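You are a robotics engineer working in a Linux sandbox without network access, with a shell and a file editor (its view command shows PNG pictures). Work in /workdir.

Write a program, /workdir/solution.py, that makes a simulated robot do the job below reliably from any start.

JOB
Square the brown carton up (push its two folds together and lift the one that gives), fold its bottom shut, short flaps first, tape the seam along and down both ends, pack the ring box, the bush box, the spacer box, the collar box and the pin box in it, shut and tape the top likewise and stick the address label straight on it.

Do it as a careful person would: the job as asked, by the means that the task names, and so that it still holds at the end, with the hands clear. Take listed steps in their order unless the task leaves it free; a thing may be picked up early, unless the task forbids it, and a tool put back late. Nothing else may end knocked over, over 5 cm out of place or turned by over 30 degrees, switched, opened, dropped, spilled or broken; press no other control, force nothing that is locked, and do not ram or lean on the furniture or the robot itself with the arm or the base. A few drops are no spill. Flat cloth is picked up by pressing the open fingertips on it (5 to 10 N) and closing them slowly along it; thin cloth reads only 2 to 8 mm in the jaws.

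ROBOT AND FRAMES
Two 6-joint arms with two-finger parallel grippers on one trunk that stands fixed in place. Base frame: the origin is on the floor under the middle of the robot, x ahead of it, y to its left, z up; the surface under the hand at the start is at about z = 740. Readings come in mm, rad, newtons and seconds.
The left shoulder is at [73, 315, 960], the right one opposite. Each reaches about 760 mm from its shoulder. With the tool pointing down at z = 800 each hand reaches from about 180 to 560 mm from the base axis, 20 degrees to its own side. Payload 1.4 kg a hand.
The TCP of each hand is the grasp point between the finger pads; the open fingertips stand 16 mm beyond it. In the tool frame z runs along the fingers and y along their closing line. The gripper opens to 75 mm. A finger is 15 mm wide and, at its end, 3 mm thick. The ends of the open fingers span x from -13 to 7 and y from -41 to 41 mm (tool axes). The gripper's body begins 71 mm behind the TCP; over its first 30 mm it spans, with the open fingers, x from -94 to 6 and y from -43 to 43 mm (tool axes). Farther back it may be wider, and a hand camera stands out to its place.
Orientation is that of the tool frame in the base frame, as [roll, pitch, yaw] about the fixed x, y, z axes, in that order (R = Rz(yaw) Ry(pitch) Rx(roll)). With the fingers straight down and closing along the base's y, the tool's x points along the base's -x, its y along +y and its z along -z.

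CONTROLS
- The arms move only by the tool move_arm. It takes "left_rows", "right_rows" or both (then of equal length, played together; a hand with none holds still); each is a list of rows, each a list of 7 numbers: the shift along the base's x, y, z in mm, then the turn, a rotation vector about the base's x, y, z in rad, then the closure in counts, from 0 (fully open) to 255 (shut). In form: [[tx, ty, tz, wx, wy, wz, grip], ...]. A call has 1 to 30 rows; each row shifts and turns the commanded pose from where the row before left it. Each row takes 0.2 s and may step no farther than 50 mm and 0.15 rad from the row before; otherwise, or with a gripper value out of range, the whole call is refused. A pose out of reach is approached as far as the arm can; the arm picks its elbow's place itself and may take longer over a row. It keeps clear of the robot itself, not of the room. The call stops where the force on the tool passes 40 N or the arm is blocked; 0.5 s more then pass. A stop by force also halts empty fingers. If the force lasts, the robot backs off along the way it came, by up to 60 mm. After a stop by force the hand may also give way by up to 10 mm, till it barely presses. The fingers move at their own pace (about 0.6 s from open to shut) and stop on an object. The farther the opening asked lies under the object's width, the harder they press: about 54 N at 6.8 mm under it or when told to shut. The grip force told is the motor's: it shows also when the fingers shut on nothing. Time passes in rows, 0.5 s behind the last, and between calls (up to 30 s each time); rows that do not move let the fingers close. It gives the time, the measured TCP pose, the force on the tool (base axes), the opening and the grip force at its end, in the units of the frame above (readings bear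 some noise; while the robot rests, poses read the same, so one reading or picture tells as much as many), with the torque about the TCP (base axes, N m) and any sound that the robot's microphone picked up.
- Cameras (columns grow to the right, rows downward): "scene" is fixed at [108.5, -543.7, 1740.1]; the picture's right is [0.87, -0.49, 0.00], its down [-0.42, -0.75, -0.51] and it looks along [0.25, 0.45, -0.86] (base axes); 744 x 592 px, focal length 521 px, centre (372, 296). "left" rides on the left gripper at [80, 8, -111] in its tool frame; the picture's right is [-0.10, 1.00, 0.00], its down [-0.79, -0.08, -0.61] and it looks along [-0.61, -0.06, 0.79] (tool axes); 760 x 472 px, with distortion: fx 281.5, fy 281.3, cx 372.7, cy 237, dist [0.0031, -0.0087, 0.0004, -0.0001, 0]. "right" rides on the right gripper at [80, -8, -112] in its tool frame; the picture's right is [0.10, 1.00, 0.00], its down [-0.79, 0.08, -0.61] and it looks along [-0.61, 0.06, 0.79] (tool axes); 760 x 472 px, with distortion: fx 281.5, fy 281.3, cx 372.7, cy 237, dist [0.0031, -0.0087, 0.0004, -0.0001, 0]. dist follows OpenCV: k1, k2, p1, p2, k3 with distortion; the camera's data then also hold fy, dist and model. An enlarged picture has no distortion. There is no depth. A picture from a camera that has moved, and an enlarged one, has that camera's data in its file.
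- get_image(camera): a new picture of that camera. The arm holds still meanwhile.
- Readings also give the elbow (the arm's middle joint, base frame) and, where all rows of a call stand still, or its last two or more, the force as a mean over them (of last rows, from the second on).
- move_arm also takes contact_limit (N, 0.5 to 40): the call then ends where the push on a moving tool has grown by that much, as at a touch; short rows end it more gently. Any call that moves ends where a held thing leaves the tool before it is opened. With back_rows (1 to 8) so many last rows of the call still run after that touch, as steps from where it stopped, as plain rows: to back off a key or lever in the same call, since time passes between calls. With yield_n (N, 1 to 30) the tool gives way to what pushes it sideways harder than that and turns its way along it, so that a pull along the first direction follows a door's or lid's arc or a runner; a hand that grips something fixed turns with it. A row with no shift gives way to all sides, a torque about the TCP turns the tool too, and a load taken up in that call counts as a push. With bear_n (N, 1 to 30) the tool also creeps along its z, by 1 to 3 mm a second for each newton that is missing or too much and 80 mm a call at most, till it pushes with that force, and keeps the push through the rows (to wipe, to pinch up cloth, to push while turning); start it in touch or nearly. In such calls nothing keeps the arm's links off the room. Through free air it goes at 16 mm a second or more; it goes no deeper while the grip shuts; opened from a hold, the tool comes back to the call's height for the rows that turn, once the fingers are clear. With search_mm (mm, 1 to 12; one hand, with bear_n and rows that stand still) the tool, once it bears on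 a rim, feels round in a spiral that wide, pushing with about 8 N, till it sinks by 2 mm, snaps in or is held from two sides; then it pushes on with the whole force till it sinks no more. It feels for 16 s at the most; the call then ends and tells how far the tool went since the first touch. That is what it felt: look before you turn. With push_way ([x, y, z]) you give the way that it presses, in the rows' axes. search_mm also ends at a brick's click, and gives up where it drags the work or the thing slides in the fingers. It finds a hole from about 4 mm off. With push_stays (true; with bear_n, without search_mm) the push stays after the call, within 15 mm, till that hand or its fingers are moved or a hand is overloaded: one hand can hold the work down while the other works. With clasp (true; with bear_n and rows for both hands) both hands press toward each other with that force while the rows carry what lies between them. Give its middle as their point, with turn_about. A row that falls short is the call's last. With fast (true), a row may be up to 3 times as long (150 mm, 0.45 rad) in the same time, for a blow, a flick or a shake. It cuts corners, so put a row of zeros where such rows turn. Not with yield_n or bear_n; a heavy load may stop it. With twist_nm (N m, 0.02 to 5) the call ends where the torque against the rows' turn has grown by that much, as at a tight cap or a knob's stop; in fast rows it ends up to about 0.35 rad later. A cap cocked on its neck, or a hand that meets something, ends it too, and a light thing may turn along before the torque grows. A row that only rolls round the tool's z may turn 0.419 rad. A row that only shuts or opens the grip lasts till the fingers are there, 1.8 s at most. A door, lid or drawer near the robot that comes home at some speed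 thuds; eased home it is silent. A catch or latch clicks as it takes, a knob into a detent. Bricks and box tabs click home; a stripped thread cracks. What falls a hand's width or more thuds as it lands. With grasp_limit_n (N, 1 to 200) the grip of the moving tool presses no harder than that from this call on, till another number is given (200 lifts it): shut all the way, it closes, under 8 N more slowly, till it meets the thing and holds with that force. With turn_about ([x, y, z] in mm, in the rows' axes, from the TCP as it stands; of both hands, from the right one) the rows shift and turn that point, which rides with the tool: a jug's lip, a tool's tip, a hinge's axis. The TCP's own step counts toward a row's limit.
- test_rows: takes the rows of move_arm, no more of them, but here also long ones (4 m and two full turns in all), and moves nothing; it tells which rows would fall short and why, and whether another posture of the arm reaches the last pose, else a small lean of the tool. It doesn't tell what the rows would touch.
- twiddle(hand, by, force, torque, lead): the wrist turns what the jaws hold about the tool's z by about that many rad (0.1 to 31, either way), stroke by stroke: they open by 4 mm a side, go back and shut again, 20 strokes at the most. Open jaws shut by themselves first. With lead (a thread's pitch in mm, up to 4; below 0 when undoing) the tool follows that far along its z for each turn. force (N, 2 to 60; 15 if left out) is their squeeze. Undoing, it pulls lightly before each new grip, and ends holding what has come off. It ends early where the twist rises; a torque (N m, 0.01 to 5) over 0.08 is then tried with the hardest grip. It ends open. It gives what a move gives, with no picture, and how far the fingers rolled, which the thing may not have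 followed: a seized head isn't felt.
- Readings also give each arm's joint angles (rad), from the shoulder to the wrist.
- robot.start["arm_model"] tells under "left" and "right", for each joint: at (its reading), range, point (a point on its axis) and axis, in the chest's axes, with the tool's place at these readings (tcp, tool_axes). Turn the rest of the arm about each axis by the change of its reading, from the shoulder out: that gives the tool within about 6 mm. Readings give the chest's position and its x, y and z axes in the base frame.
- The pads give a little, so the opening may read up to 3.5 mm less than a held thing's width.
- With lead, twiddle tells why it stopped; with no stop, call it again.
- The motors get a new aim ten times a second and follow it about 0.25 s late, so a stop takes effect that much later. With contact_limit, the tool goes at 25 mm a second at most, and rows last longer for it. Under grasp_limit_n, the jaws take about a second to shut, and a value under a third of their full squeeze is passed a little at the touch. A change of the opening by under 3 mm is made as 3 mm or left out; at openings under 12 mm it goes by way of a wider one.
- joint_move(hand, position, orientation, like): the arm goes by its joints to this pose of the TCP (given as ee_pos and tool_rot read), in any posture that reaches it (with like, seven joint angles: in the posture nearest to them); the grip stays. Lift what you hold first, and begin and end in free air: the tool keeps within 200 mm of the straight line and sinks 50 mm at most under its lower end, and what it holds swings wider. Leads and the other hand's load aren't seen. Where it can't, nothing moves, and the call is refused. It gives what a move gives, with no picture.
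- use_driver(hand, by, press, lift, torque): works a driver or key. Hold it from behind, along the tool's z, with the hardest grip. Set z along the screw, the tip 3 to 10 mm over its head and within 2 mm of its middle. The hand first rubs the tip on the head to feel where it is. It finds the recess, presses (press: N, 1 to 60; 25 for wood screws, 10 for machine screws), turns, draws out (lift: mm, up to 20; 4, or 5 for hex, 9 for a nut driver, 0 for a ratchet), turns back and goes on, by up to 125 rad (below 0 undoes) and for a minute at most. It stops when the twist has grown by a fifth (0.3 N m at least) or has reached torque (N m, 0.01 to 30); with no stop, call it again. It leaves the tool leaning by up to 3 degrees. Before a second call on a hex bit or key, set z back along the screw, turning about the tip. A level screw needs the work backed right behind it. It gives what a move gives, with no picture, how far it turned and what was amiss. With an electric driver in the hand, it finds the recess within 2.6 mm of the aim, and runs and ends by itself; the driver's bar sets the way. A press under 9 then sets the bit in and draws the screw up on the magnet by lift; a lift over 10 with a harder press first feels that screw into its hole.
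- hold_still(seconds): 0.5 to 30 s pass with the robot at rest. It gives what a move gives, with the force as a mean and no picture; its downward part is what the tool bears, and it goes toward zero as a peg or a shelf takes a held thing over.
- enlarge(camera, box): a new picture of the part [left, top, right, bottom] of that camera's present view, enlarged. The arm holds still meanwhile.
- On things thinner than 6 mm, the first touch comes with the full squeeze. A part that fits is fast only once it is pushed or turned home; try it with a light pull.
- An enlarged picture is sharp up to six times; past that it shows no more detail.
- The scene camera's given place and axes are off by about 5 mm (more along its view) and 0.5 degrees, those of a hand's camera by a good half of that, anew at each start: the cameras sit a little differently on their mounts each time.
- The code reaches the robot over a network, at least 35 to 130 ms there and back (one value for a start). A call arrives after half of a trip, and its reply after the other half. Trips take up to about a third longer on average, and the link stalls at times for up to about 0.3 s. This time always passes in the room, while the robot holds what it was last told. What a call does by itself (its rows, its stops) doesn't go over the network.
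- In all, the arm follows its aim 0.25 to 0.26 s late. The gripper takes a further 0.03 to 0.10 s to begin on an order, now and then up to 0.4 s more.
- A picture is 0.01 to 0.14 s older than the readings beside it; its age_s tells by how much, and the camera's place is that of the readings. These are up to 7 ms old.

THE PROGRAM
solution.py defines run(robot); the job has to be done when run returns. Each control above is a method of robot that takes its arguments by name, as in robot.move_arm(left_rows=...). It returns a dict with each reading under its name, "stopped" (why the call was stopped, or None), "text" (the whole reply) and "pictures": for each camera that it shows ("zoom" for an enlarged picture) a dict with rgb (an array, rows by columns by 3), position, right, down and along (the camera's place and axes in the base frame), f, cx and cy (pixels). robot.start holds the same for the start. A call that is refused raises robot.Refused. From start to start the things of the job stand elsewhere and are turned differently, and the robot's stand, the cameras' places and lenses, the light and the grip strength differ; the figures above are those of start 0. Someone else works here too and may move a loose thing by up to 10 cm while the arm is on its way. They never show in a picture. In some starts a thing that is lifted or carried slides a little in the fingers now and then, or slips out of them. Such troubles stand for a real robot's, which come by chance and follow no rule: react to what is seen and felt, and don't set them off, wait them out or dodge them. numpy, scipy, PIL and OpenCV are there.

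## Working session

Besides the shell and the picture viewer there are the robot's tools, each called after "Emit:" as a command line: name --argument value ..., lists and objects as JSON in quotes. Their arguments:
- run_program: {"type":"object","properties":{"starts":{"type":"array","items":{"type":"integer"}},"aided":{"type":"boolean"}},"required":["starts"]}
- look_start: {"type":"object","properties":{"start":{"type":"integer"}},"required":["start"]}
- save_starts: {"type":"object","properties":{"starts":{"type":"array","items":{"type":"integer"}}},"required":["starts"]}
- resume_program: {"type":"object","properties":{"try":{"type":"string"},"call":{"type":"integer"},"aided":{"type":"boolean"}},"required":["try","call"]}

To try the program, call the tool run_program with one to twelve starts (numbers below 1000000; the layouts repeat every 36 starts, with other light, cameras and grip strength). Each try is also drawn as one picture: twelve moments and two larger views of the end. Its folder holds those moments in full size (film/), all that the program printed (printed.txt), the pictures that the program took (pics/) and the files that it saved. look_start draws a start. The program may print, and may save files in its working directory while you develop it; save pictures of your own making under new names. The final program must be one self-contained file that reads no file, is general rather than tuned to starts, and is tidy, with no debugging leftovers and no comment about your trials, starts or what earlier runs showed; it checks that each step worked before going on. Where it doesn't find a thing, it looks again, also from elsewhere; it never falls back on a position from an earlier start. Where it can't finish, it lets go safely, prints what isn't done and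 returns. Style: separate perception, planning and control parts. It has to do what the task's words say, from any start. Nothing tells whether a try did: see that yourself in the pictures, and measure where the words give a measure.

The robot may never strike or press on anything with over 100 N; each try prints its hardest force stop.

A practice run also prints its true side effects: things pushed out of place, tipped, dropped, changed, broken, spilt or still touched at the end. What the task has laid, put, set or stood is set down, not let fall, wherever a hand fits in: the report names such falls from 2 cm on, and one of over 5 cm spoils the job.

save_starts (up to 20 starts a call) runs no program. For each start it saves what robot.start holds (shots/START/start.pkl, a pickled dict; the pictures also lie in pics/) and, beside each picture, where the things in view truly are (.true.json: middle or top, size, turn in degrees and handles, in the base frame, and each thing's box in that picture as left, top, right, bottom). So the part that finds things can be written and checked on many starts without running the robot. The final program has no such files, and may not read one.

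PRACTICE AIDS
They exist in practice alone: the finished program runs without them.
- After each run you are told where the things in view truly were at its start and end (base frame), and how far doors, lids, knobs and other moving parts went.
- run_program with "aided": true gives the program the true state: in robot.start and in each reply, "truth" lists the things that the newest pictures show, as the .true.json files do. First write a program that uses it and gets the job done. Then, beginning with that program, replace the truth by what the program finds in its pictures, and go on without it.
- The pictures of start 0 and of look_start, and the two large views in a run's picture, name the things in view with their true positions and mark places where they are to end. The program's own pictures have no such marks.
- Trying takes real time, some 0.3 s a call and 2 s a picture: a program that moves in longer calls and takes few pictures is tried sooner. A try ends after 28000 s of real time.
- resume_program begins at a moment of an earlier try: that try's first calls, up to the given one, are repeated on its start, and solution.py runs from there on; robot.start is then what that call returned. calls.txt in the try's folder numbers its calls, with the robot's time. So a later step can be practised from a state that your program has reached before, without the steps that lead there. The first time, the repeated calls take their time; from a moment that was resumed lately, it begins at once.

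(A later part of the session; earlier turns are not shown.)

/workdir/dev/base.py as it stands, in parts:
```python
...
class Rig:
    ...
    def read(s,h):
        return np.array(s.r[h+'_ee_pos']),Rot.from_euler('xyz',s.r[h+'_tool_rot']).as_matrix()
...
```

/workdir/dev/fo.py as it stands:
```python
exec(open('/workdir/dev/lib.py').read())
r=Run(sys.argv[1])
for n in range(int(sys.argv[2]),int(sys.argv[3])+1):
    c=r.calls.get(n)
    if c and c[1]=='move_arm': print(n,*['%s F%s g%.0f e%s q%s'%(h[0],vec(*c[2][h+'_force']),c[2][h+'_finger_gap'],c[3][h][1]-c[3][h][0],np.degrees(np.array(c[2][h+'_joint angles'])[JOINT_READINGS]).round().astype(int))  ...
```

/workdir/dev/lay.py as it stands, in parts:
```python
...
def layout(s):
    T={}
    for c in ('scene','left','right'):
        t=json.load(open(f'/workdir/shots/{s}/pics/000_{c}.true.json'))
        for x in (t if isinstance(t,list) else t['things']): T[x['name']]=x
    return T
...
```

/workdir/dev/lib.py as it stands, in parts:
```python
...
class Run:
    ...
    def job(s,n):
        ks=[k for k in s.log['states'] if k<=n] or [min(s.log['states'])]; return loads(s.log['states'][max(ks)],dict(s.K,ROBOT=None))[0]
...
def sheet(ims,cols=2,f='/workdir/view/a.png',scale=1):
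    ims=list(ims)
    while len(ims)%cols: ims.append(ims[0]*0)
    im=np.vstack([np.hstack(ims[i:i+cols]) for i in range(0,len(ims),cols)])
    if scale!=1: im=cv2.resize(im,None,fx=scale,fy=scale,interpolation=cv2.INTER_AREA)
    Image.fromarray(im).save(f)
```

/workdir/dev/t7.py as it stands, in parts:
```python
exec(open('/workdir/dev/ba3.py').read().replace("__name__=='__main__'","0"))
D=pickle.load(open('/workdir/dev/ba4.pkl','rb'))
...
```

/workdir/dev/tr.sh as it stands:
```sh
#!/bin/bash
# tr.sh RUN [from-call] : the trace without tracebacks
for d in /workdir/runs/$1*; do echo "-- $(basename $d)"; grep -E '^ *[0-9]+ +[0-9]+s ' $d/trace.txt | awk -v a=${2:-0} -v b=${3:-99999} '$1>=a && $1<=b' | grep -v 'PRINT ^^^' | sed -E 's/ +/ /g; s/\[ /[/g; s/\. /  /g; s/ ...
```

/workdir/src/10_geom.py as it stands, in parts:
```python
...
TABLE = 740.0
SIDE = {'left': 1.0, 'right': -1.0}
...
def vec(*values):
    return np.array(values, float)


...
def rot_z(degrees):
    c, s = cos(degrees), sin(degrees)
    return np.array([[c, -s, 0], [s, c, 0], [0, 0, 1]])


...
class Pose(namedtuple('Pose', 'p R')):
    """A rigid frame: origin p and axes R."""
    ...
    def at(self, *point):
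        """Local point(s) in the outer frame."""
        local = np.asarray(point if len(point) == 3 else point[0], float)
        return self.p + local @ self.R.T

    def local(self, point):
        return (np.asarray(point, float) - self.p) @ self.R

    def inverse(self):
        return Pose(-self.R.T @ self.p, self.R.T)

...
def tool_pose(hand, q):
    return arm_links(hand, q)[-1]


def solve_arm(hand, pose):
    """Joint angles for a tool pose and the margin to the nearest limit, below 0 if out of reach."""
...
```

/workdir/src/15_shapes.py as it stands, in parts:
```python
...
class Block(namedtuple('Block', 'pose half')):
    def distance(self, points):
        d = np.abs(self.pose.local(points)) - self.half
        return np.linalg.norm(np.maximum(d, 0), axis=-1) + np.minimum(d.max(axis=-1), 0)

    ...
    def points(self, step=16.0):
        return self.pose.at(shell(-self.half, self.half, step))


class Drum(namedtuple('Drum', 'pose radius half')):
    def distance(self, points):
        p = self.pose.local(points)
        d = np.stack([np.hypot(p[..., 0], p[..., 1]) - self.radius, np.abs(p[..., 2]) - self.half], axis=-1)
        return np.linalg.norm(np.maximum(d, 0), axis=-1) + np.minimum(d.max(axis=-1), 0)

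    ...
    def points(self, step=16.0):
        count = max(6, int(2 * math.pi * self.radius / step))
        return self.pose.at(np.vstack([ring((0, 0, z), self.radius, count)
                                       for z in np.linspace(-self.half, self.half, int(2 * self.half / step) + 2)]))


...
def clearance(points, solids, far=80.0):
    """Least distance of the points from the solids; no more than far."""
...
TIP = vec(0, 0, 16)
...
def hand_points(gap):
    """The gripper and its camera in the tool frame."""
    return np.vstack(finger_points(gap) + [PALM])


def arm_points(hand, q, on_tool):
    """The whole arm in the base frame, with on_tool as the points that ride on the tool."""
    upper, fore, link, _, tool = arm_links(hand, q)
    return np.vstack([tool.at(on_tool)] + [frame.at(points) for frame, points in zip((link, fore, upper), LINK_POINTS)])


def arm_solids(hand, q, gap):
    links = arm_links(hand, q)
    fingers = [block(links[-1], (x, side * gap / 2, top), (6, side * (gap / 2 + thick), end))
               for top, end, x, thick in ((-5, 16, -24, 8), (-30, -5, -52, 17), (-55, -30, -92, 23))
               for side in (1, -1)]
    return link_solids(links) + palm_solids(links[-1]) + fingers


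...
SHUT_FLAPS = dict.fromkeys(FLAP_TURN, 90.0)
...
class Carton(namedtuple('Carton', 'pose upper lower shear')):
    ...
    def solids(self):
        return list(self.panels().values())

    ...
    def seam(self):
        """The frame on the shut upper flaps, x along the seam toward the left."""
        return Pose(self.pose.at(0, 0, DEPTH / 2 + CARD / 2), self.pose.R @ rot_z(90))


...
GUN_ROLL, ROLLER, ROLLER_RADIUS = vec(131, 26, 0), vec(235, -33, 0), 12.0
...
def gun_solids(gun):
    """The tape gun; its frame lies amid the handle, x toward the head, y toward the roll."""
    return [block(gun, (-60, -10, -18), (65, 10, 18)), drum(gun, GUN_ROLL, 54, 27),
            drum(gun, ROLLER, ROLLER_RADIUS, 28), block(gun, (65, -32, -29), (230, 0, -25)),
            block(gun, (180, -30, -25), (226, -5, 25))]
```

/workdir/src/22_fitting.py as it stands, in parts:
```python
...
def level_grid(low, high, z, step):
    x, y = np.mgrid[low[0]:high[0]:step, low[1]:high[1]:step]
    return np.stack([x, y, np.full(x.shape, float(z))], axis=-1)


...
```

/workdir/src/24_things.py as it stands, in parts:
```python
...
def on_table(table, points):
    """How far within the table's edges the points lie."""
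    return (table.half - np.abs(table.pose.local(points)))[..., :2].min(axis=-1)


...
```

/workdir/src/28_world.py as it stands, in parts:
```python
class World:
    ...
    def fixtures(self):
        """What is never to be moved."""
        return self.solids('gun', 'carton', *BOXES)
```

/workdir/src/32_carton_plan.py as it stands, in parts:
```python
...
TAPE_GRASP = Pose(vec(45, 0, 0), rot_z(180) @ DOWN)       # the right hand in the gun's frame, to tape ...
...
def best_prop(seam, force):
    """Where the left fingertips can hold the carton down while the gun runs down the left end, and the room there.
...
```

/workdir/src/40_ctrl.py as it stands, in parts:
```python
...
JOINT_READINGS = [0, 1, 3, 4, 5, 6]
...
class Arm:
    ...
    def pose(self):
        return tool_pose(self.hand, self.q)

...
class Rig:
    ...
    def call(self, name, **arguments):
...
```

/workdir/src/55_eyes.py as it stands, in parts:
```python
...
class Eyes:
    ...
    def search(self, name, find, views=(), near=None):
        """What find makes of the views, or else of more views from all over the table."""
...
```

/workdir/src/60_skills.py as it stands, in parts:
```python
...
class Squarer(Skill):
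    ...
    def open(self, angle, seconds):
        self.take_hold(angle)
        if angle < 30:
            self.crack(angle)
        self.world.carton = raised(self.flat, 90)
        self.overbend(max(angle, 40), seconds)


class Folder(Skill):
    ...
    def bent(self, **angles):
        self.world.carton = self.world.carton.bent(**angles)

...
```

View /workdir/runs/091_start5/film.png

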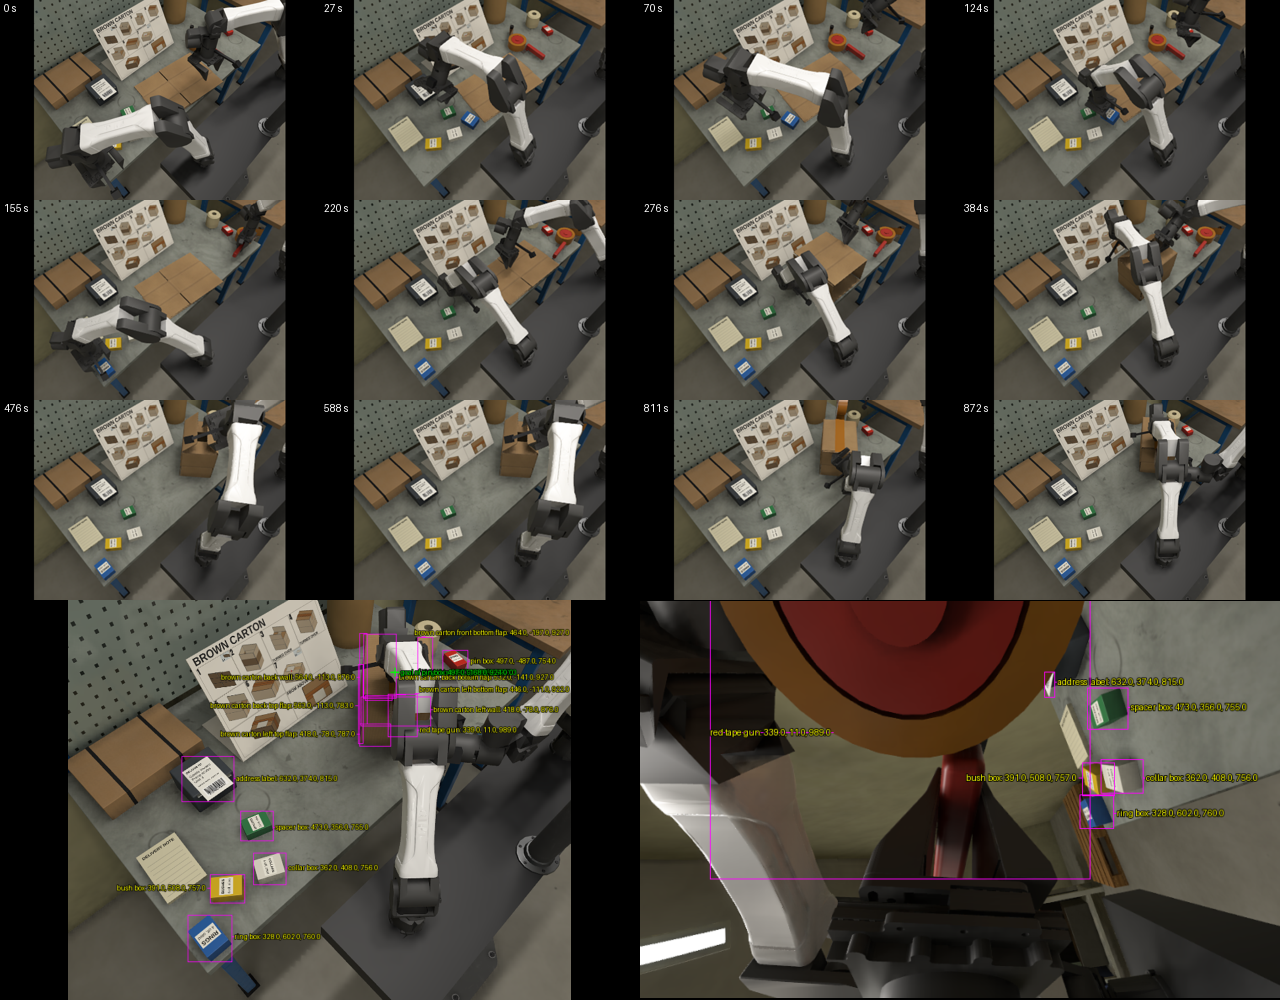

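```bash
cd /workdir && cat > dev/cl.py <<'E'
exec(open('/workdir/dev/lib.py').read())
# cl.py RUN call... : clearances of the left arm to the right arm with the gun, the carton and the clutter
r=Run(sys.argv[1])
for n in map(int,sys.argv[2:]):
    c=r.calls[n][2]; j=r.job(n); Q={h:solve_arm(h,Pose(r.calls[n][3][h][1],Rotation.from_euler('xyz',c[h+'_tool_rot']).as_matrix()))[0] for h in SIDE}
    Q={h:np.degrees(np.array(c[h+'_joint angles'])[JOINT_READINGS]) for h in SIDE}
    L=arm_points('left',Q['left'],hand_points(c['left_finger_gap'])); tool=tool_pose('right',Q['right']); nh=len(hand_points(10))
    gun=gun_solids(tool@TAPE_GRASP.inverse()); C=j.world.carton.bent(**SHUT_FLAPS); seam=C.seam
    print(n,'tip',seam.local(tool_pose('left',Q['left']).at(TIP)),'roller',seam.local((tool@TAPE_GRASP.inverse()).at(ROLLER)))
    for nm,P in(('hand',L[:nh]),('arm',L[nh:])): print('   ',nm,'gun',[round(clearance(P,[s])) for s in gun],'rarm',round(clearance(P,arm_solids('right',Q['right'],22))),'carton',round(clearance(P,C.solids())),'clutter',round(clearance(P,j.world.clutter)))
print(best_prop(seam,13)[1],seam.local(best_prop(seam,13)[0].at(TIP)))
E
python3 dev/cl.py 091_start5 357 359 451; python3 dev/cl.py 091_start8 334 336 340; python3 dev/fo.py 091_start8 333 341; cat src/40_ctrl.py | sed -n 1,259p
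```

```text
357 tip [ -0.9 -19.8  24.4] roller [138.2  -7.1 -37.4]
    hand gun [80, 42, 80, 67, 74] rarm 80 carton 17 clutter 80
    arm gun [61, 64, 80, 80, 80] rarm 67 carton 80 clutter 80
359 tip [ -5.1 -19.2  15.7] roller [134.5  -9.7 -35.6]
    hand gun [80, 30, 75, 57, 64] rarm 80 carton 8 clutter 80
    arm gun [64, 45, 80, 80, 80] rarm 68 carton 80 clutter 80
451 tip [-1.6 15.2 15.7] roller [126.8  -3.6 -36.4]
    hand gun [80, 22, 71, 54, 58] rarm 80 carton 8 clutter 80
    arm gun [72, 43, 80, 80, 80] rarm 69 carton 80 clutter 80
15.291591658336202 [20.  0.  0.]
334 tip [23.   5.3 32.2] roller [148.5  -9.3  -4.9]
    hand gun [80, 35, 67, 54, 55] rarm 80 carton 25 clutter 80
    arm gun [50, 62, 80, 80, 80] rarm 46 carton 80 clutter 80
336 tip [29.4  2.5  6. ] roller [139.6  -5.2  -4.3]
    hand gun [80, 14, 39, 27, 29] rarm 80 carton -1 clutter 80
    arm gun [54, 42, 80, 80, 80] rarm 49 carton 80 clutter 80
340 tip [22.4  0.6  6.1] roller [124.9  -0.7 -45.5]
    hand gun [80, 27, 70, 50, 53] rarm 80 carton -1 clutter 80
    arm gun [80, 73, 80, 80, 80] rarm 80 carton 80 clutter 80
19.44387358331295 [ 20. -30.   0.]
333 l F[-9.2  0.5 -3.7] g10 e[111.2 345.4  47. ] q[  6  20  80  40  70 -24] r F[-2.3 -6.7 -3.8] g22 e[-1.8  0.8 -1.3] q[ 80  10 134 -52 135 -63]
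334 l F[-8.3  9.1 -3.1] g10 e[-4.4  0.3 -1.5] q[ 47  35  70  36  63 -78] r F[-2.  -6.6 -2.9] g22 e[-1.4  1.  -0.6] q[ 80  10 134 -52 135 -63]
336 l F[-0.6 -0.7 16.7] g10 e[-7.3  2.8  3.2] q[ 47  36  74  34  63 -78] r F[ 0.1  7.3 -5.3] g22 e[-5.   0.2 -2.8] q[ 80   8 136 -52 134 -64]
337 l F[-3.8  3.6 14.6] g10 e[-6.8  2.9  3.8] q[ 47  36  74  33  63 -78] r F[-0.6  9.5 -6.6] g22 e[-3.4 -1.3 -2.1] q[ 79   8 137 -52 134 -64]
338 l F[-0.5  0.  15.4] g10 e[-6.6  2.5  4. ] q[ 47  36  74  33  63 -78] r F[-3.5  2.1 -5.6] g22 e[-2.9 -1.6 -2.5] q[ 79   8 136 -52 134 -65]
339 l F[-0.5 -0.8 12.9] g10 e[-4.4  0.2  2.9] q[ 47  36  74  32  63 -78] r F[-2.6  7.7 -5.4] g22 e[-0.1 -2.7 -1.9] q[ 79   8 136 -52 134 -65]
340 l F[-0.1 -0.7 11.9] g10 e[-2.1 -1.7  2.9] q[ 47  36  74  31  63 -78] r F[-4.2  4.7  0.8] g22 e[-1.1 -5.1 -4.3] q[ 79  16 140 -63 135 -65]
341 l F[-0.9  0.4 13.9] g10 e[-1.9 -1.9  3.3] q[ 47  36  74  31  63 -78] r F[-0.1 -6.2 -2.9] g22 e[-2.5 -4.6 -3.3] q[ 80  17 139 -63 136 -63]

# =============================================================================
# Control: soft arms with friction
# =============================================================================

JOINT_READINGS = [0, 1, 3, 4, 5, 6]
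JOINT_DRAG = vec(0.33, 0.27, 0.35, 0.50, 0.72, 0.75)      # degrees that friction holds a joint back ...
DRAG_BY_LOAD = vec(0.09, 0.095, 0.09, 0.33, 0.33, 0.33)   # ... and more for each N m that it bears
JOINT_SAG = vec(0.05, -0.08, -0.28, 0.1, 0, 0)
JOINT_FLEX = vec(0.05, 0.055, 0.03, 0.21, 0.3, 0.3)       # degrees for each N m that the readings do not show
BACKLASH = vec(0.18, 0.05, 0.05, 0.04, 0.11, 0.06)
LINK_WEIGHTS = ((11.8, (0, 0, 132)), (9.8, (130, 0, 50)), (4.4, (70, 0, 40)), (3.9, (30, 0, 0)), (7.4, (-40, 0, -80)))
ROW_TIME, ROW_SHIFT, ROW_TURN, CALL_ROWS = 0.2, 48.0, 8.3, 30
OPEN, SHUT, FULL_GAP = 0, 255, 75.0


def closure(gap):
    return int(round(np.clip(SHUT * (1 - gap / FULL_GAP), OPEN, SHUT)))


def row_between(start, end):
    return np.r_[end.p - start.p, to_rotvec(end.R @ start.R.T)]


def weight_torques(hand, q):
    """What the arm's own weight asks of the shoulder, elbow and wrist."""
    links = arm_links(hand, q)
    way = links[0].R[:, 0] * cos(q[1]) + links[0].R[:, 2] * sin(q[1])
    torques = np.zeros(6)
    for j in range(3):
        torques[j + 1] = -sum(weight * (link.at(middle) - links[j].p) @ way
                              for link, (weight, middle) in list(zip(links, LINK_WEIGHTS))[j:]) / 1000
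    return torques


class Arm:
    """One arm's state: where it is wanted, what was sent and what it reads."""

    def __init__(self, hand, reply):
        self.hand = hand
        self.fault = np.zeros(12)       # true less read: joint angles, the camera's place and its turn
        self.lead = np.zeros(6)         # added to the command to overcome friction
        self.torque = np.zeros(6)       # what the joints are asked to exert on the world
        self.load = None                # weight and its middle (tool frame) of what is carried
        self.carried = []               # its shape (tool frame)
        self.grip = OPEN
        self.take(reply)
        self.forget_command()

    def take(self, reply):
        self.read = np.degrees(np.array(reply[self.hand + '_joint angles'])[JOINT_READINGS])
        self.opening = float(reply[self.hand + '_finger_gap'])
        self.force = np.array(reply[self.hand + '_force'], float)

    def forget_command(self):
        """Take the arm's present place as its command, as after a stop."""
        self.lead, self.torque = np.zeros(6), np.zeros(6)
        self.aim = self.pose
        self.sent, self.homed = tool_pose(self.hand, self.read), False

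    def correct(self, fault):
        """Take on newly learnt faults; the arm stays where it is."""
        self.aim = tool_pose(self.hand, solve_arm(self.hand, self.aim)[0] + fault[:6] - self.fault[:6])
        self.fault = fault

    def bend(self, q):
        return -JOINT_FLEX * (weight_torques(self.hand, q) + self.torque) - BACKLASH * np.clip(self.lead / 0.3, -1, 1)

    @property
    def q(self):
        return self.read + self.fault[:6] + self.bend(self.read)

    @property
    def pose(self):
        return tool_pose(self.hand, self.q)

    @property
    def body(self):
        return Body(self.hand, solve_arm(self.hand, self.aim)[0], self.opening, self.carried)

    @property
    def miss(self):
        """Joint angles still missing to the aim."""
        return solve_arm(self.hand, self.aim)[0] - self.q

    def drag(self, q):
        return JOINT_DRAG + DRAG_BY_LOAD * np.abs(weight_torques(self.hand, q) + self.torque)

    def command(self, q):
        q = q - self.fault[:6] - self.bend(q) + JOINT_SAG + self.lead + np.degrees(self.torque / JOINT_STIFFNESS)
        return tool_pose(self.hand, np.clip(q, LIMITS[:, 0] + 0.3, LIMITS[:, 1] - 0.3))

    def commands(self, path, push):
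        """Poses to send so that the tool truly follows path while exerting push(pose)."""
        before = solve_arm(self.hand, self.aim)[0]
        before -= np.clip(self.miss, -0.6, 0.6)
        torque, out = self.torque, []
        for i, pose in enumerate(path):
            q = solve_arm(self.hand, pose)[0]
            asked = push(pose) if push else np.zeros(6)
            if self.load:
                asked = asked + wrench(pose, self.load[0] * UP, self.load[1])
            share = min(1.0, (i + 1) / min(3, len(path)))
            self.torque = torque + share * (joint_torques(self.hand, q, asked) - torque)
            drag = 0.95 * self.drag(q)
            self.lead = np.clip(self.lead + 5 * (q - before), -drag, drag)
            out.append(self.command(q))
            before = q
        self.aim = path[-1]
        return out

    def nudges(self):
        """Poses to send that ease each joint up to its aim."""
        q, miss = solve_arm(self.hand, self.aim)[0], self.miss
        drag, way = self.drag(q), np.sign(miss)
        short = way * self.lead > 0.7 * drag
        lead = np.where(short, self.lead + 0.9 * miss, 0.85 * drag * way)
        lead = np.clip(np.where(np.abs(miss) > 0.15, lead, self.lead), -3.5, 3.5)
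        start, out = self.lead, []
        for share in (0.55, 0.8, 0.93, 1.0):
            self.lead = start + share * (lead - start)
            out.append(self.command(q))
        return out


def timed(routes, speed, turn_speed):
    """Sample the hands' routes (equally many waypoints each) once a row, easing in and out."""
    count = len(next(iter(routes.values())))
    spans = []
    for i in range(count - 1):
        gaps = [route[i].gap(route[i + 1]) for route in routes.values()]
        spans.append(max(1e-6, max(max(d / speed, a / turn_speed) for d, a in gaps)))
    marks = np.r_[0, np.cumsum(spans)]
    rows = int(math.ceil(marks[-1] / ROW_TIME + 1.2))
    weights = np.ones(rows)
    weights[0], weights[-1] = 0.6, 0.3
    if rows > 3:
        weights[-2] = 0.7
    places = np.interp(np.cumsum(weights) / weights.sum() * marks[-1], marks, np.arange(count))
    paths = {}
    for hand, route in routes.items():
        index = np.minimum(places.astype(int), count - 2)
        paths[hand] = [route[i].toward(route[i + 1], s - i) for i, s in zip(index, places)]
    return paths


class Rig:
    """Both arms and the cameras."""

    def __init__(self, robot):
        self.robot = robot
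        self.arms = {hand: Arm(hand, robot.start) for hand in SIDE}
        self.stopped, self.heard = None, ''

    def __getitem__(self, hand):
        return self.arms[hand]

    def call(self, name, **arguments):
        reply = getattr(self.robot, name)(**arguments)
        if 'left_joint angles' in reply:
            for arm in self.arms.values():
                arm.take(reply)
        text = reply.get('text') or ''
        self.heard += ''.join(line for line in text.split('\n') if line.startswith('heard'))
        self.stopped = reply.get('stopped') or ('out of reach' if 'out of reach' in text else None)
        return reply

    def send(self, commands, **options):
        """Play the commanded poses; too long steps are split. False if the robot stopped early."""
        rows, self.heard = {hand: [] for hand in commands}, ''
        for step in zip(*commands.values()):
            gaps = [self[hand].sent.gap(pose) for hand, pose in zip(commands, step)]
            parts = max(1, int(math.ceil(max(max(d / ROW_SHIFT, a / ROW_TURN) for d, a in gaps))))
            for hand, pose in zip(commands, step):
                arm = self[hand]
                rows[hand] += [(row_between(arm.sent, pose) / parts).tolist() + [arm.grip]] * parts
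                arm.sent = pose
        total = len(next(iter(rows.values())))
        for first in range(0, total, CALL_ROWS):
            self.call('move_arm', **{hand + '_rows': part[first:first + CALL_ROWS] for hand, part in rows.items()},
                      **options)
            if self.stopped:
                for arm in self.arms.values():
                    arm.forget_command()
                return False
        return True

    def allows(self, **postures):
        """Whether the robot would let itself be sent through these postures, hands in step."""
        rows = {}
        for hand, way in postures.items():
            arm = self[hand]
            poses = [arm.sent] + [tool_pose(hand, q - arm.fault[:6]) for q in way]
            rows[hand + '_rows'] = [row_between(a, b).tolist() + [arm.grip] for a, b in zip(poses, poses[1:])]
        return 'every row is in reach' in self.call('test_rows', **rows)['text']

    def move(self, speed=150.0, turn=32.0, push=None, rest=0, **routes):
        """Move along straight lines through the given waypoints, hands in step."""
        routes = {hand: [route] if isinstance(route, Pose) else list(route) for hand, route in routes.items()}
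        longest = max(len(route) for route in routes.values())
        routes = {hand: [self[hand].aim] + route + route[-1:] * (longest - len(route))
                  for hand, route in routes.items()}
        paths = timed(routes, speed, turn)
        return self.send({hand: self[hand].commands(path + path[-1:] * rest, (push or {}).get(hand))
                          for hand, path in paths.items()})

    def swing(self, speed=210.0, turn=42.0, **ways):
        """Move through the given postures along straight lines in joint space."""
        routes = {}
        for hand, way in ways.items():
            way = np.array([self[hand].body.q] + list(way))
            marks = np.cumsum([0] + [joint_span(a, b) + 1e-6 for a, b in zip(way, way[1:])])
            places = np.linspace(0, marks[-1], 41)[1:]
            postures = np.column_stack([np.interp(places, marks, angles) for angles in way.T])
            routes[hand] = [tool_pose(hand, q) for q in postures]
        return self.move(speed, turn, **routes)

    def settle(self, *hands, within=1.5, tries=2):
        """Nudge free hands until they read where they are wanted."""
        for _ in range(tries):
            gaps = {hand: self[hand].aim.gap(self[hand].pose) for hand in hands}
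            commands = {hand: self[hand].nudges() for hand, (distance, angle) in gaps.items()
                        if distance > within or angle > within / 2}
            if not commands or not self.send(commands):
                break

    def jaws(self, rows=1, limit=None, **gaps):
        """Set the openings (mm) while the arms stand still."""
        for hand, gap in gaps.items():
            self[hand].grip = closure(gap)
        options = {} if limit is None else {'grasp_limit_n': limit}
        return self.send({hand: [self[hand].sent] * rows for hand in gaps}, **options)

    def look(self, *hands):
        """The views of the hands' cameras once the arms have come to rest."""
        self.send({hand: [self[hand].sent] for hand in hands})
        views = []
        for hand in hands:
            arm = self[hand]
            picture = self.call('get_image', camera=hand)['pictures'][hand]
            view = View(hand, picture, arm.read, arm.bend(arm.read), arm.opening)
            view.pose = camera_pose(view, arm.fault)
            views.append(view)
        return views

    def home(self, hand):
        """Make a small move by the joints, after which the robot's command is known exactly."""
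        arm = self[hand]
        q = np.clip(arm.read - vec(0, 0, 0, 2, 0, 0), LIMITS[:, 0] + 5, LIMITS[:, 1] - 5)
        sent = tool_pose(hand, q)
        try:
            self.call('joint_move', hand=hand, position=[float(v) for v in sent.p],
                      orientation=[float(v) for v in Rotation.from_matrix(sent.R).as_euler('xyz')],
                      like=[float(v) for v in np.radians(np.insert(q, 2, 0.0))])
        except self.robot.Refused:
            return
        arm.forget_command()
        if not self.stopped:
            arm.sent, arm.homed = sent, True
```

```bash
cd /workdir && cat > dev/ge.py <<'E'
exec(open('/workdir/dev/lib.py').read())
# ge.py RUN... : the held gun's true middle against the model's, in the seam's frame
import re
for name in sys.argv[1:]:
  r=Run(name); G=r.last.gauge
  for l in open(r.dir+'/trace.txt'):
    m=re.match(r' *(\d+) +\d+s hold',l)
    if not m: continue
    n=int(m.group(1)); j=r.job(n); seam=j.world.carton.seam; h,read,bend,gap,pose,arms=r.meta[n]
    tool=tool_pose('right',read+j.rig['right'].fault[:6]+bend); T=r.truths[n]; t=T['red tape gun']
    x=float(re.search(r'\[ *([-\d.]+)',l).group(1)); ang=float(l.split(']')[1].split()[0])
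    gun=tool@Pose(vec(x,0,0),rot_z(ang)@TAPE_GRASP.R).inverse() if 0 else tool@TAPE_GRASP.inverse()
    print(name,n,'hold',x,ang,'true-model',seam.R.T@(G.at(vec(*t['centre']))-gun.at(93,17.5,0)),'yaw',t['yaw'],'tilt',t['tilt'],'model z',seam.R.T@gun.R[:,2]*57.3,'seam yaw %.1f'%(seam.yaw-G.yaw),'q',read.round())
    print('     ',{k[13:]:seam.local(G.at(vec(*v['centre']))) for k,v in T.items() if 'carton' in k and 'wall' in k or k=='brown carton'},j.rig['right'].fault[:6])
E
python3 dev/ge.py 091_start8 091_start5 091_start13; grep -n "def gun_hold" -A28 src/55_eyes.py; grep -n "def find_hold" -A30 src/24_things.py
```

```text
091_start8 303 hold 42.1 1.0 true-model [2.5 1.3 8.8] yaw 122.0 tilt 91 model z [-0.5 57.3  0. ] seam yaw 123.8 q [-29.  29.  90. -27.  24.  15.]
      {'': array([ -2.3,  88.1, -54. ]), 'left wall': array([123.4,   2.7, -51.2]), 'back wall': array([  5.4, -85.5, -51.2])} [ 1.2  0.3  0.3 -1.4  3.2  3. ]
091_start8 637 hold 42.2 1.4 true-model [2.3 0.6 6.3] yaw 117.0 tilt 89 model z [-0.8 57.3 -0.3] seam yaw 114.5 q [-28.  20. 125. -52.  34.  14.]
      {'': array([  3.1, -88.2, -51.1]), 'left wall': array([121.3,  -0.4, -55.2])} [ 1.2  0.3  0.3 -1.4  3.2  3. ]
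091_start5 327 hold 45.0 -1.0 true-model [-0.5  5.6  4.9] yaw 128.0 tilt 91 model z [-0.4 57.3  0.4] seam yaw 129.1 q [-22.  40.  74. -25.  28.  17.]
      {'': array([ -2.1,  91.1, -53. ]), 'left wall': array([122.1,   4.5, -53.1]), 'back wall': array([  2.5, -82.6, -51.6])} [ 1.6 -0.  -0.5  2.   0.1  2. ]
091_start5 421 hold 45.3 0.3 true-model [0.3 5.1 4.8] yaw 128.0 tilt 91 model z [-0.5 57.3  0.1] seam yaw 129.4 q [-23.  43.  69. -24.  27.  18.]
      {'': array([ -0.5,  89.6, -54.4]), 'left wall': array([120.3,   3.5, -54.6]), 'back wall': array([ -1.9, -83.9, -53. ])} [ 1.6 -0.  -0.5  2.   0.1  2. ]
091_start13 276 hold 46.0 2.3 true-model [2.  4.1 8. ] yaw 124.0 tilt 90 model z [-0.3 57.3  0. ] seam yaw 124.2 q [-27.  28.  92. -30.  29.  20.]
      {'': array([  4.3,  88. , -52.2]), 'left wall': array([123.6,   2.1, -51.8]), 'back wall': array([ -0.8, -85. , -49. ])} [-0.6 -0.   0.6  0.8 -1.7 -1.6]
091_start13 324 hold 45.7 3.1 true-model [2.8 3.4 7.4] yaw 127.0 tilt 90 model z [-0.2 57.3  0.5] seam yaw 126.7 q [-25.  31.  87. -27.  29.  20.]
      {'': array([  3.5,  90.3, -53.3]), 'left wall': array([121.9,   3.3, -52.8]), 'back wall': array([ -2.6, -83.5, -49.9])} [-0.6 -0.   0.6  0.8 -1.7 -1.6]
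091_start13 385 hold 47.5 3.1 true-model [3.2 3.7 8.9] yaw 128.0 tilt 90 model z [-0.2 57.3  0.4] seam yaw 128.6 q [-25.  32.  85. -27.  27.  20.]
      {'': array([  4. ,  89.5, -53.8]), 'left wall': array([123.3,   3.2, -53.3]), 'back wall': array([ -1.4, -84. , -51.4])} [-0.6 -0.   0.6  0.8 -1.7 -1.6]
091_start13 447 hold 45.4 1.5 true-model [2.3 5.2 7.3] yaw 127.0 tilt 91 model z [-0.1 57.3  0.2] seam yaw 128.0 q [-25.  32.  86. -28.  28.  20.]
      {'': array([  2.5,  90. , -54.6]), 'left wall': array([121.9,   4.2, -54.3]), 'back wall': array([ -2.7, -83.7, -52.1])} [-0.6 -0.   0.6  0.8 -1.7 -1.6]
106:    def gun_hold(self):
107-        """Where the right hand now holds the gun."""
108-        hold = find_hold(*self.look('right'), self.rig['right'].pose, TAPE_GRASP)
109-        if not hold:
110-            raise Trouble('the tape gun has shifted in the fingers')
111-        return hold
112-
113-    def locate_label(self):
114-        self.world.label = self.locate('label', find_label, self.world.label.p, 70)
115-
116-    def label_left_behind(self):
117-        """Whether the left hand, just off the feeder, still sees the label on it."""
118-        return colour_at(self.look('left'), self.world.label.at(patch((-20, -30), (50, 30))), 'white').mean() > 0.5
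119-
120-    def stuck_label(self):
121-        """The label's frame on the carton, or None."""
122-        views = self.locate_carton()
123-        carton = self.world.carton
124-        return find_stuck_label(views, carton) or find_stuck_label(self.watch_spot(carton.seam.p, 90, views), carton)
125-
126-    def locate_carton(self, *guesses, **loose):
127-        """Find the opened carton near one of the guesses. Gives the views that showed it."""
128-        world, views = self.world, []
129-        guesses = guesses or [world.carton]
130-        points = np.vstack([panel.corners[:4] for name, panel in world.carton.panels().items() for _ in range(1 + 2 * ('upper' in name))])
131-        middle = world.carton.pose.p
132-        facing = (points - middle) / np.linalg.norm(points - middle, axis=1, keepdims=True) + 0.7 * UP
133-        for attempt in range(3):
134-            views += self.watch(points + 0.06 * (points - middle), facing, 410, self.free_hands(), views)
45:def find_hold(view, tool, hold):
46-    """Where the hand at tool holds the gun, if that is near to hold: the gun may slide and turn between the pads."""
47-    def slid(values):
48-        return hold @ Pose(vec(values[0], 0, 0), rot_y(values[1]))
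49-
50-    def hub(values):
51-        return [drum(tool @ slid(values).inverse(), GUN_ROLL, 37.5, 27)]
52-
53-    values = fit_edges([view], hub, (0, 0), (8, 10), reaches=(6, 4, 3, 2, 1.5, 1.5), step=3.0)
54-    inside, outside = (view.project(hub(values)[0].pose.at(ring((0, 0, 27), radius, 60))) for radius in (31, 45))
55-    red = [likeness(sample(view.tints, pixels[view.shows(pixels)]), 'red').mean() for pixels in (inside, outside)]
56-    return slid(values) if abs(values[0]) < 10 and abs(values[1]) < 4 and red[0] > red[1] + 0.4 else None
57-
58-
59-def box_on_table(place, size):
60-    return Block(flat_pose(*place, TABLE + size[2] / 2), vec(*size) / 2)
61-
62-
63-def box_ends(half):
64-    """Points on the coloured ends of a box's top."""
65-    x, y, z = half
66-    end = patch((0.58 * x, 3 - y), (x - 3, y - 3), 3)
67-    return np.vstack([end, -end]) + z * UP
68-
69-
70-def find_box(views, name, region=BENCH, hiders=()):
71-    """The box as a block whose x is its longer level side."""
72-    colour, size = BOXES[name]
73-    x, y, top = size[0] / 2, size[1] / 2, TABLE + size[2]
74-    pattern = [(top, colour, 0.8, box_ends((x, y, 0))), (top, colour, -0.5, frame_around(x, y)),
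75-               (top, 'white', 0.35, patch((-0.4 * x, 6 - y), (0.4 * x, y - 6), 3))]
```

```bash
cd /workdir && for s in 13 5 8; do W=260 dev/tr.sh 091_start$s | awk '/== 3/{f=1} f{print} /first_end/{exit}' | grep -v "red tape\|gap\|pick\|put" | sed -E 's/err \[[^]]*\]//; s/moved \[[^]]*\]//; s/z [0-9]+ up [-0-9.]+//'; done;  W=260 dev/tr.sh 091_start8 | awk '/== 11/{f=1} f{print} /first_end/{if(f)exit}' | grep -v "red tape\|gap\|pick\|put" | sed -E 's/err \[[^]]*\]//; s/moved \[[^]]*\]//; s/z [0-9]+ up [-0-9.]+//'; sed -n 158,183p src/32_carton_plan.py
```

```text
 197 331s == 3 fold the bottom shut
 197 331s > carry 
 212 360s carton [394.8 0.9 0.1]  shear 0.4 l=-0 r=-1 n=0 f=0 fit 0.94   | bb=-0 fb=0 lb=0 rb=0 ft=0 rt=-0 bw=90 lw=90 rw=90 0.2s
 212 360s > crease_shorts {'left': 1.0, 'right': -1.0}
 224 387s carton [396.5 0.6 -0.4]  shear -0.1 l=92 r=92 n=1 f=0 fit 0.95   | bb=-0 fb=0 lb=91 rb=91 lt=1 rt=-0 bw=90 lw=90 rw=90 0.8s
 229 397s > shut_long left
 237 412s > shut_long right
 246 425s carton [407.8 -0.7 5.3]  shear -1.7 l=88 r=89 n=42 f=48 fit 0.96   | bb=47 fb=42 lb=91 rb=91 lt=1 rt=-0 bw=92 lw=88 rw=88 0.5s
 246 425s == 4 tape the bottom
 246 425s > carry 
 259 450s carton [426.5 -166 34.1]  shear -2.0 l=88 r=90 n=42 f=47 fit 0.95   | bb=47 fb=42 lb=90 rb=91 ft=0 bw=92 lw=88 rw=88 0.2s
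 271 468s > first_end
 172 299s == 3 fold the bottom shut
 172 299s > carry 
 185 325s carton [399.2 0.1 -0.8]  shear -0.7 l=0 r=-0 n=1 f=0 fit 0.90   | bb=0 fb=1 lb=0 rb=0 ft=0 rt=0 bw=90 lw=90 rw=90 0.2s
 185 325s > crease_shorts {'left': 1.0, 'right': -1.0}
 196 351s carton [401.4 2.4 -0.3]  shear -2.2 l=88 r=91 n=3 f=-1 fit 0.96   | bb=0 fb=1 lb=91 rb=91 lt=1 bw=91 lw=89 rw=89 1.4s
 201 362s > shut_long left
 210 378s > shut_long right
 218 390s carton [409 4.9 3.3]  shear -1.2 l=91 r=89 n=45 f=47 fit 0.95   | bb=48 fb=47 lb=91 rb=91 lt=1 bw=92 lw=88 rw=88 0.6s
 218 390s == 4 tape the bottom
 218 390s > carry 
 232 417s carton [465.4 -140.7 40.6]  shear 0.5 l=91 r=89 n=45 f=47 fit 0.94   | bb=48 fb=47 lb=91 rb=91 ft=1 bw=88 lw=92 rw=92 0.3s
 267 483s > first_end
 199 337s == 3 fold the bottom shut
 199 337s > carry 
 204 348s !! reach left [352.9 99.5 829.4] [6.1 54 145.6 -87.5 26.8 99.4] 0.5
 213 362s carton [394.1 1.2 -0.4]  shear 0.9 l=-1 r=-0 n=1 f=0 fit 0.80  | bb=0 fb=1 lb=-0 rb=0 lt=1 rt=-0 lw=90 rw=90 0.2s
 213 362s > crease_shorts {'left': 1.0, 'right': -1.0}
 224 388s carton [395.6 3.9 1.1]  shear -1.5 l=94 r=97 n=3 f=3 fit 0.83   | bb=0 fb=1 lb=91 rb=91 rt=-0 bw=91 lw=89 rw=89 0.8s
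 229 398s > shut_long left
 236 412s > shut_long right
 245 425s carton [408.6 3.8 2.1]  shear -2.5 l=94 r=91 n=46 f=48 fit 0.94   | bb=47 fb=46 lb=91 rb=91 lt=1 bw=92 lw=88 rw=88 0.5s
 245 425s == 4 tape the bottom
 245 425s > carry 
 259 454s carton [438.6 -169.2 34.1]  shear -1.7 l=94 r=92 n=45 f=46 fit 0.91   | bb=47 fb=46 lb=91 rb=91 ft=1 bw=88 lw=92 rw=92 0.3s
 299 533s > first_end
 552 985s == 11 fold the top shut
 552 985s > shut_over_goods
 560 1007s > shut_long right
 565 1019s > shut_long left
 574 1033s carton [385.1 -28.2 -1.6]  shear 5.5 l=95 r=95 n=57 f=50 fit 0.68   | fb=90 lb=90 bt=53 ft=47 lt=89 rt=90 bw=92 lw=88 0.5s
 578 1038s carton [385.8 -29.4 -1.7]  shear 1.9 l=94 r=92 n=53 f=49 fit 0.84   | lb=90 bt=53 ft=47 lt=89 rt=90 bw=92 lw=88 rw=88 1.4s
 578 1038s == 12 tape the top
 578 1038s > carry 
 592 1064s carton [411.7 -109.5 25.2]  shear 1.5 l=94 r=92 n=52 f=50 fit 0.79   | lb=90 bt=53 ft=46 lt=89 rt=90 bw=92 lw=88 rw=88 0.2s
 592 1064s > carry 
 606 1083s carton [409.1 -113.1 24.8]  shear 1.3 l=94 r=92 n=52 f=50 fit 0.79   | lb=90 bt=53 ft=46 lt=89 rt=90 bw=92 lw=88 rw=88 0.2s
 606 1083s > carry 
 620 1105s carton [405.6 -118.7 24.8]  shear 0.8 l=94 r=92 n=53 f=49 fit 0.81   | bb=90 fb=90 lb=90 bt=53 ft=46 lt=89 bw=92 lw=88 0.2s
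 633 1133s > first_end
def long_pose(hand, rim, angle, out=0.0):
    """The shut fingertips on the outside of the hand's long flap."""
    side, radius = SIDE[hand], np.interp(angle, (20, 70), (70, 62))
    off = out + (np.interp(angle, (0, 40), (13, 2)) if hand == 'left' else 3)
    lean = np.interp(angle, (0, 40), (12, 0)) if hand == 'left' else np.interp(angle, (0, 90), (25, 0))
    point = (side * (WIDTH / 2 - radius * sin(angle) + off * cos(angle)), side * 16, CARD + radius * cos(angle) + off * sin(angle))
    return rim @ placed(point, axes(rot_y(-lean) @ vec(0, -side * sin(50), -cos(50)), (0, side, 0)), (3, 0, 16))


def long_exit(hand, rim):
    return [long_pose(hand, rim, angle) for angle in np.linspace(90, 30, 5)] + [long_pose(hand, rim, 30, 20)]


def folding_sweep(carton, first=0.0):
    rim = carton.rim
    return sweep(**{hand: [backing_pose(hand, rim, 24)] for hand in SIDE}) | sweep(carton.solids(), **{hand: [short_entry(hand, rim, first), long_pose(hand, rim, 0, 24)]
                                     + [short_pose(hand, rim, angle) for angle in (0, 60, 120, 175)]
                                     + [long_pose(hand, rim, angle) for angle in (40, 95)] for hand in SIDE})


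def spreading_sweep(carton):
    rim = carton.rim
    return sweep(carton.bent(left=-130, right=-130).solids(),
                 **{hand: [spread_pose(hand, rim, 0, 35, 115)] + [spread_pose(hand, rim, angle) for angle in (0, 70, 130)]
                    for hand in SIDE})
```

```bash
cd /workdir && W=150 dev/tr.sh 091_start2 | tail -n +4 | cut -d'|' -f1; cat > dev/mp.py <<'E'
exec(open('/workdir/dev/lib.py').read())
# mp.py RUN:call ... : maps of the table
def tmap(j,k=0.62):
    W=j.world; im=np.full((int(620*k),int(1440*k),3),255,np.uint8)
    px=lambda p:np.int32(np.c_[(720-p[...,1].ravel())*k,(760-p[...,0].ravel())*k])
    g=level_grid((140,-720),(760,720),TABLE+8,4.0).reshape(-1,3)
    for p in px(g[on_table(W.table,g)>0]): cv2.circle(im,tuple(map(int,p)),2,(225,225,225),-1)
    for z,col in((TABLE+8,(150,150,150)),(TABLE+60,(90,90,90))):
        g[:,2]=z; d=np.min([s.distance(g) for s in W.fixtures()],0)
        for p in px(g[d<0]): cv2.circle(im,tuple(map(int,p)),2,col,-1)
    for p in px(j.layout.busy): cv2.circle(im,tuple(map(int,p)),1,(255,160,60),-1)
    for s in (gun_solids(W.gun) if W.gun else []):
        for p in px(s.points(6.0)): cv2.circle(im,tuple(map(int,p)),1,(160,0,160),-1)
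    for n,b in W.boxes.items():
        c=px(b.pose.at(b.half*np.array([(1,1,1),(1,-1,1),(-1,-1,1),(-1,1,1)]))); cv2.polylines(im,[c],True,{'r':(0,0,255),'b':(200,180,0),'s':(0,160,0),'c':(0,0,0),'p':(255,0,0)}[n[0]],2)
    return im
if __name__=='__main__':
    ims=[]
    for a in sys.argv[1:]:
        n,c=a.split(':'); r=Run(n); ims.append(tmap(r.job(int(c)))); cv2.putText(ims[-1],a,(4,14),0,0.5,(0,0,0),1)
    sheet(ims,2 if len(ims)>2 else 1,scale=0.8 if len(ims)>2 else 1)
E
python3 dev/mp.py 091_start2:999 091_start30:99 091_start16:62 091_start23:62 091_start9:62 091_start13:62
```

```text
 62 77s gauge [-10.1 -2.9 0 ] -1.787676814772832 4.13492270622578
 62 77s flat [453.4 -44 740 ] -5.1 gun [444.5 -466.4 769 ] -9.368837759613253 label [625 219.8 815 ] {'ring box': array([381 , 337.4]), 'bush box': ar
 62 77s layout [410 -10 0] [400 0 0] [465 -140 42] [420 0 0] [390 0 0] [440 -85 36] [370 -460 769.] -100.0
 62 77s == 1 make room
 66 113s pin box [378.4 -638 754 ] 83 err [1.2 3.3 0 ] -0.7 tilt 0
 66 113s > pick right lean 0 gap 62 [378.4 -638 754 ]/83 2.5 [378.4 -638 754 ]
 72 121s gap 39.8
 72 121s > put right lean 0 gap 62 [312 -384 754.]/90
 82 136s ring box [380.7 336.2 760 ] 10 err [1 -1.9 0 ] -0.1 tilt 0
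 82 136s > pick left lean 0 gap 75 [380.7 336.2 760 ]/10 2.5 [380.7 336.2 760 ]
 90 147s gap 53.8
 90 147s > put left lean 0 gap 75 [368 426 760.]/0
 102 163s spacer box [462.9 196.8 755 ] 89 err [0.5 -1.6 0 ] 0.6 tilt 0
 102 163s > pick left lean 0 gap 68 [462.9 196.8 755 ]/89 2.5 [462.9 196.8 755 ]
 110 174s gap 45.6
 110 174s > put left lean 0 gap 68 [326 328 755.]/90
 121 190s bush box [374.2 179.9 757 ] 134 err [1.4 -1.3 0 ] -0.0 tilt 0
 121 190s > pick left lean 0 gap 70 [374.2 179.9 757 ]/134 2.5 [374.2 179.9 757 ]
 129 201s gap 48.0
 129 201s > put left lean 0 gap 70 [410 370 757.]/180
 136 211s PRINT make room: no free place for the box
 136 211s > recover
 136 211s PRINT make room: no free place for the box
 136 211s > recover
 136 211s PRINT make room: no free place for the box
 136 211s > recover
 136 211s PRINT make room: no free place for the box
 136 211s PRINT FAILED make room
-- 091_start23
 0 0s == 0 look over the table
 62 77s carton [393.5 -43.5 -4.4] z 748 up 0.00 shear -87.5 l=-1 r=0 n=0 f=-1 fit 0.93 moved [-0.7 4 -0.1] 
 62 77s gauge [-8.6 -0.5 0 ] -0.7388238968776761 1.819584074237639
 62 77s flat [400.1 41.1 740 ] -4.4 gun [327.8 -379.6 769 ] -3.298673285382462 label [517.2 272.6 815 ] {'ring box': array([256.8, 208 ]), 'bush box':
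 62 77s layout [330 -60 0] [340 -25 0] [445 -90 36] [400 -25 0] [390 0 0] [440 -85 30] [270 -440 769.] -110.0
 62 77s == 1 make room
 66 112s pin box [307.9 -512.1 754 ] 41 err [0.1 -1.5 0 ] -0.3 tilt 0
 66 112s > pick right lean 0 gap 62 [307.9 -512.1 754 ]/41 2.5 [307.9 -512.1 754 ]
 72 120s gap 39.8
 72 120s > put right lean 0 gap 62 [340 -496 754.]/60
 82 143s spacer box [399.5 240.5 755 ] 61 err [-0 -0.8 0 ] -0.1 tilt 0
 82 143s > pick left lean 0 gap 68 [399.5 240.5 755 ]/61 2.5 [399.5 240.5 755 ]
 89 153s gap 45.8
 89 153s > put left lean 0 gap 68 [214 328 755.]/180
 100 173s ring box [260 209.5 760 ] 6 err [1.9 1.4 0 ] 0.0 tilt 0
 100 173s > pick left lean 0 gap 75 [260 209.5 760 ]/6 2.5 [260 209.5 760 ]
 106 182s gap 53.8
 106 182s > put left lean 0 gap 75 [228 230 760.]/30
 119 199s red tape gun [327.7 -378 769 ] -4 err [-3 0.1 0 ] 0.8 tilt 0
 119 199s > pick right lean 0 gap 50 [327.7 -378 769 ]/-4 4.0 [428.5 -369.9 769 ]
 124 207s gap 21.9
 124 207s > put right lean 0 gap 50 [270 -440 769.]/-110
 131 220s == 2 square the carton up
 137 230s carton [394.6 -45.1 -4.8] z 747 up 0.00 shear -86.5 l=-0 r=0 n=0 f=-0 fit 0.92 moved [1.1 -1.6 -0.3] err [-0.8 -1.5 0.4] 
 137 230s > drag 
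 147 244s carton [336.9 -134.5 3.8] z 747 up 0.00 shear -86.5 l=0 r=0 n=0 f=-1 fit 0.84 moved [6.9 10.4 3.8] 
 147 244s > take_hold 2.0
 153 254s squeeze 2.0 0 [-3.8 3.3 -0.3] [-0.4 0.4 -3.2]
 154 255s !! stopped stopped in row 6 (left hand): the force on the tool passed its limit at 40 N (the readings are from after the stop); the commande
 154 255s PRINT square the carton up: stopped in row 6 (left hand): the force on the tool passed its limit at 40 N (the readings are from after the st
 154 255s > recover
 164 269s carton [335.8 -129.7 4.4] z 748 up -0.00 shear -86.8 l=0 r=0 n=0 f=-0 fit 0.92 moved [-1.1 5 0.5] err [-3.5 0.8 0.6] 
 164 269s > drag 
 174 282s carton [333.7 -142.3 1 ] z 747 up 0.00 shear -86.5 l=1 r=0 n=0 f=-0 fit 0.86 moved [3.7 2.6 1 ] 
 174 282s > take_hold 2.0
 180 291s squeeze 2.0 0 [1.1 1.4 0.3] [1 -0.6 -1.5]
 181 293s !! stopped stopped in row 7 (left hand): the force on the tool passed its limit at 40 N (the readings are from after the stop); the commande
 181 293s PRINT square the carton up: stopped in row 7 (left hand): the force on the tool passed its limit at 40 N (the readings are from after the st
 181 293s > recover
 191 306s carton [332.7 -136.3 1.4] z 748 up 0.00 shear -86.9 l=0 r=0 n=0 f=-0 fit 0.94 moved [-1 6.2 0.4] err [-2.9 0.6 0.6] 
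 191 306s > take_hold 2.0
 195 314s squeeze 2.0 0 [-0.4 1.4 0.4] [-0.4 0.4 -2 ]
 196 316s !! stopped stopped in row 6 (left hand): the force on the tool passed its limit at 40 N (the readings are from after the stop); the commande
 196 316s PRINT square the carton up: stopped in row 6 (left hand): the force on the tool passed its limit at 40 N (the readings are from after the st
 196 316s > recover
 206 329s carton [332.9 -128.2 1.6] z 748 up -0.00 shear -86.7 l=0 r=0 n=-0 f=-0 fit 0.93 moved [0.1 8.2 0.2] err [-3.4 0.8 0.8] 
 206 329s > drag 
 216 342s carton [331.9 -141.2 0.4] z 747 up -0.00 shear -86.6 l=1 r=0 n=0 f=-0 fit 0.86 moved [1.9 3.7 0.4] 
 216 342s > take_hold 2.0
 220 348s squeeze 2.0 0 [0.1 1.1 0.2] [-0.1 -0.6 -1.7]
 221 350s !! stopped stopped in row 7 (left hand): the force on the tool passed its limit at 40 N (the readings are from after the stop); the commande
 221 350s PRINT square the carton up: stopped in row 7 (left hand): the force on the tool passed its limit at 40 N (the readings are from after the st
 221 350s PRINT FAILED square the carton up
-- 091_start27
 0 0s == 0 look over the table
 62 79s carton [353.3 32 -5.4] z 744 up 0.01 shear -87.5 l=-1 r=0 n=0 f=-0 fit 0.86 moved [1.4 -0.9 -0.3] err [7.3 2 -2.9] 
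 62 79s gauge [6.9 -2.2 0 ] 1.2164039841207357 5.26162791366653
 62 79s flat [361.3 116.5 740 ] -5.4 gun [340.4 -257.3 769 ] -0.7748132021474939 label [532.1 382.9 815 ] {'ring box': array([308.6, 451.2]), 'bush bo
```

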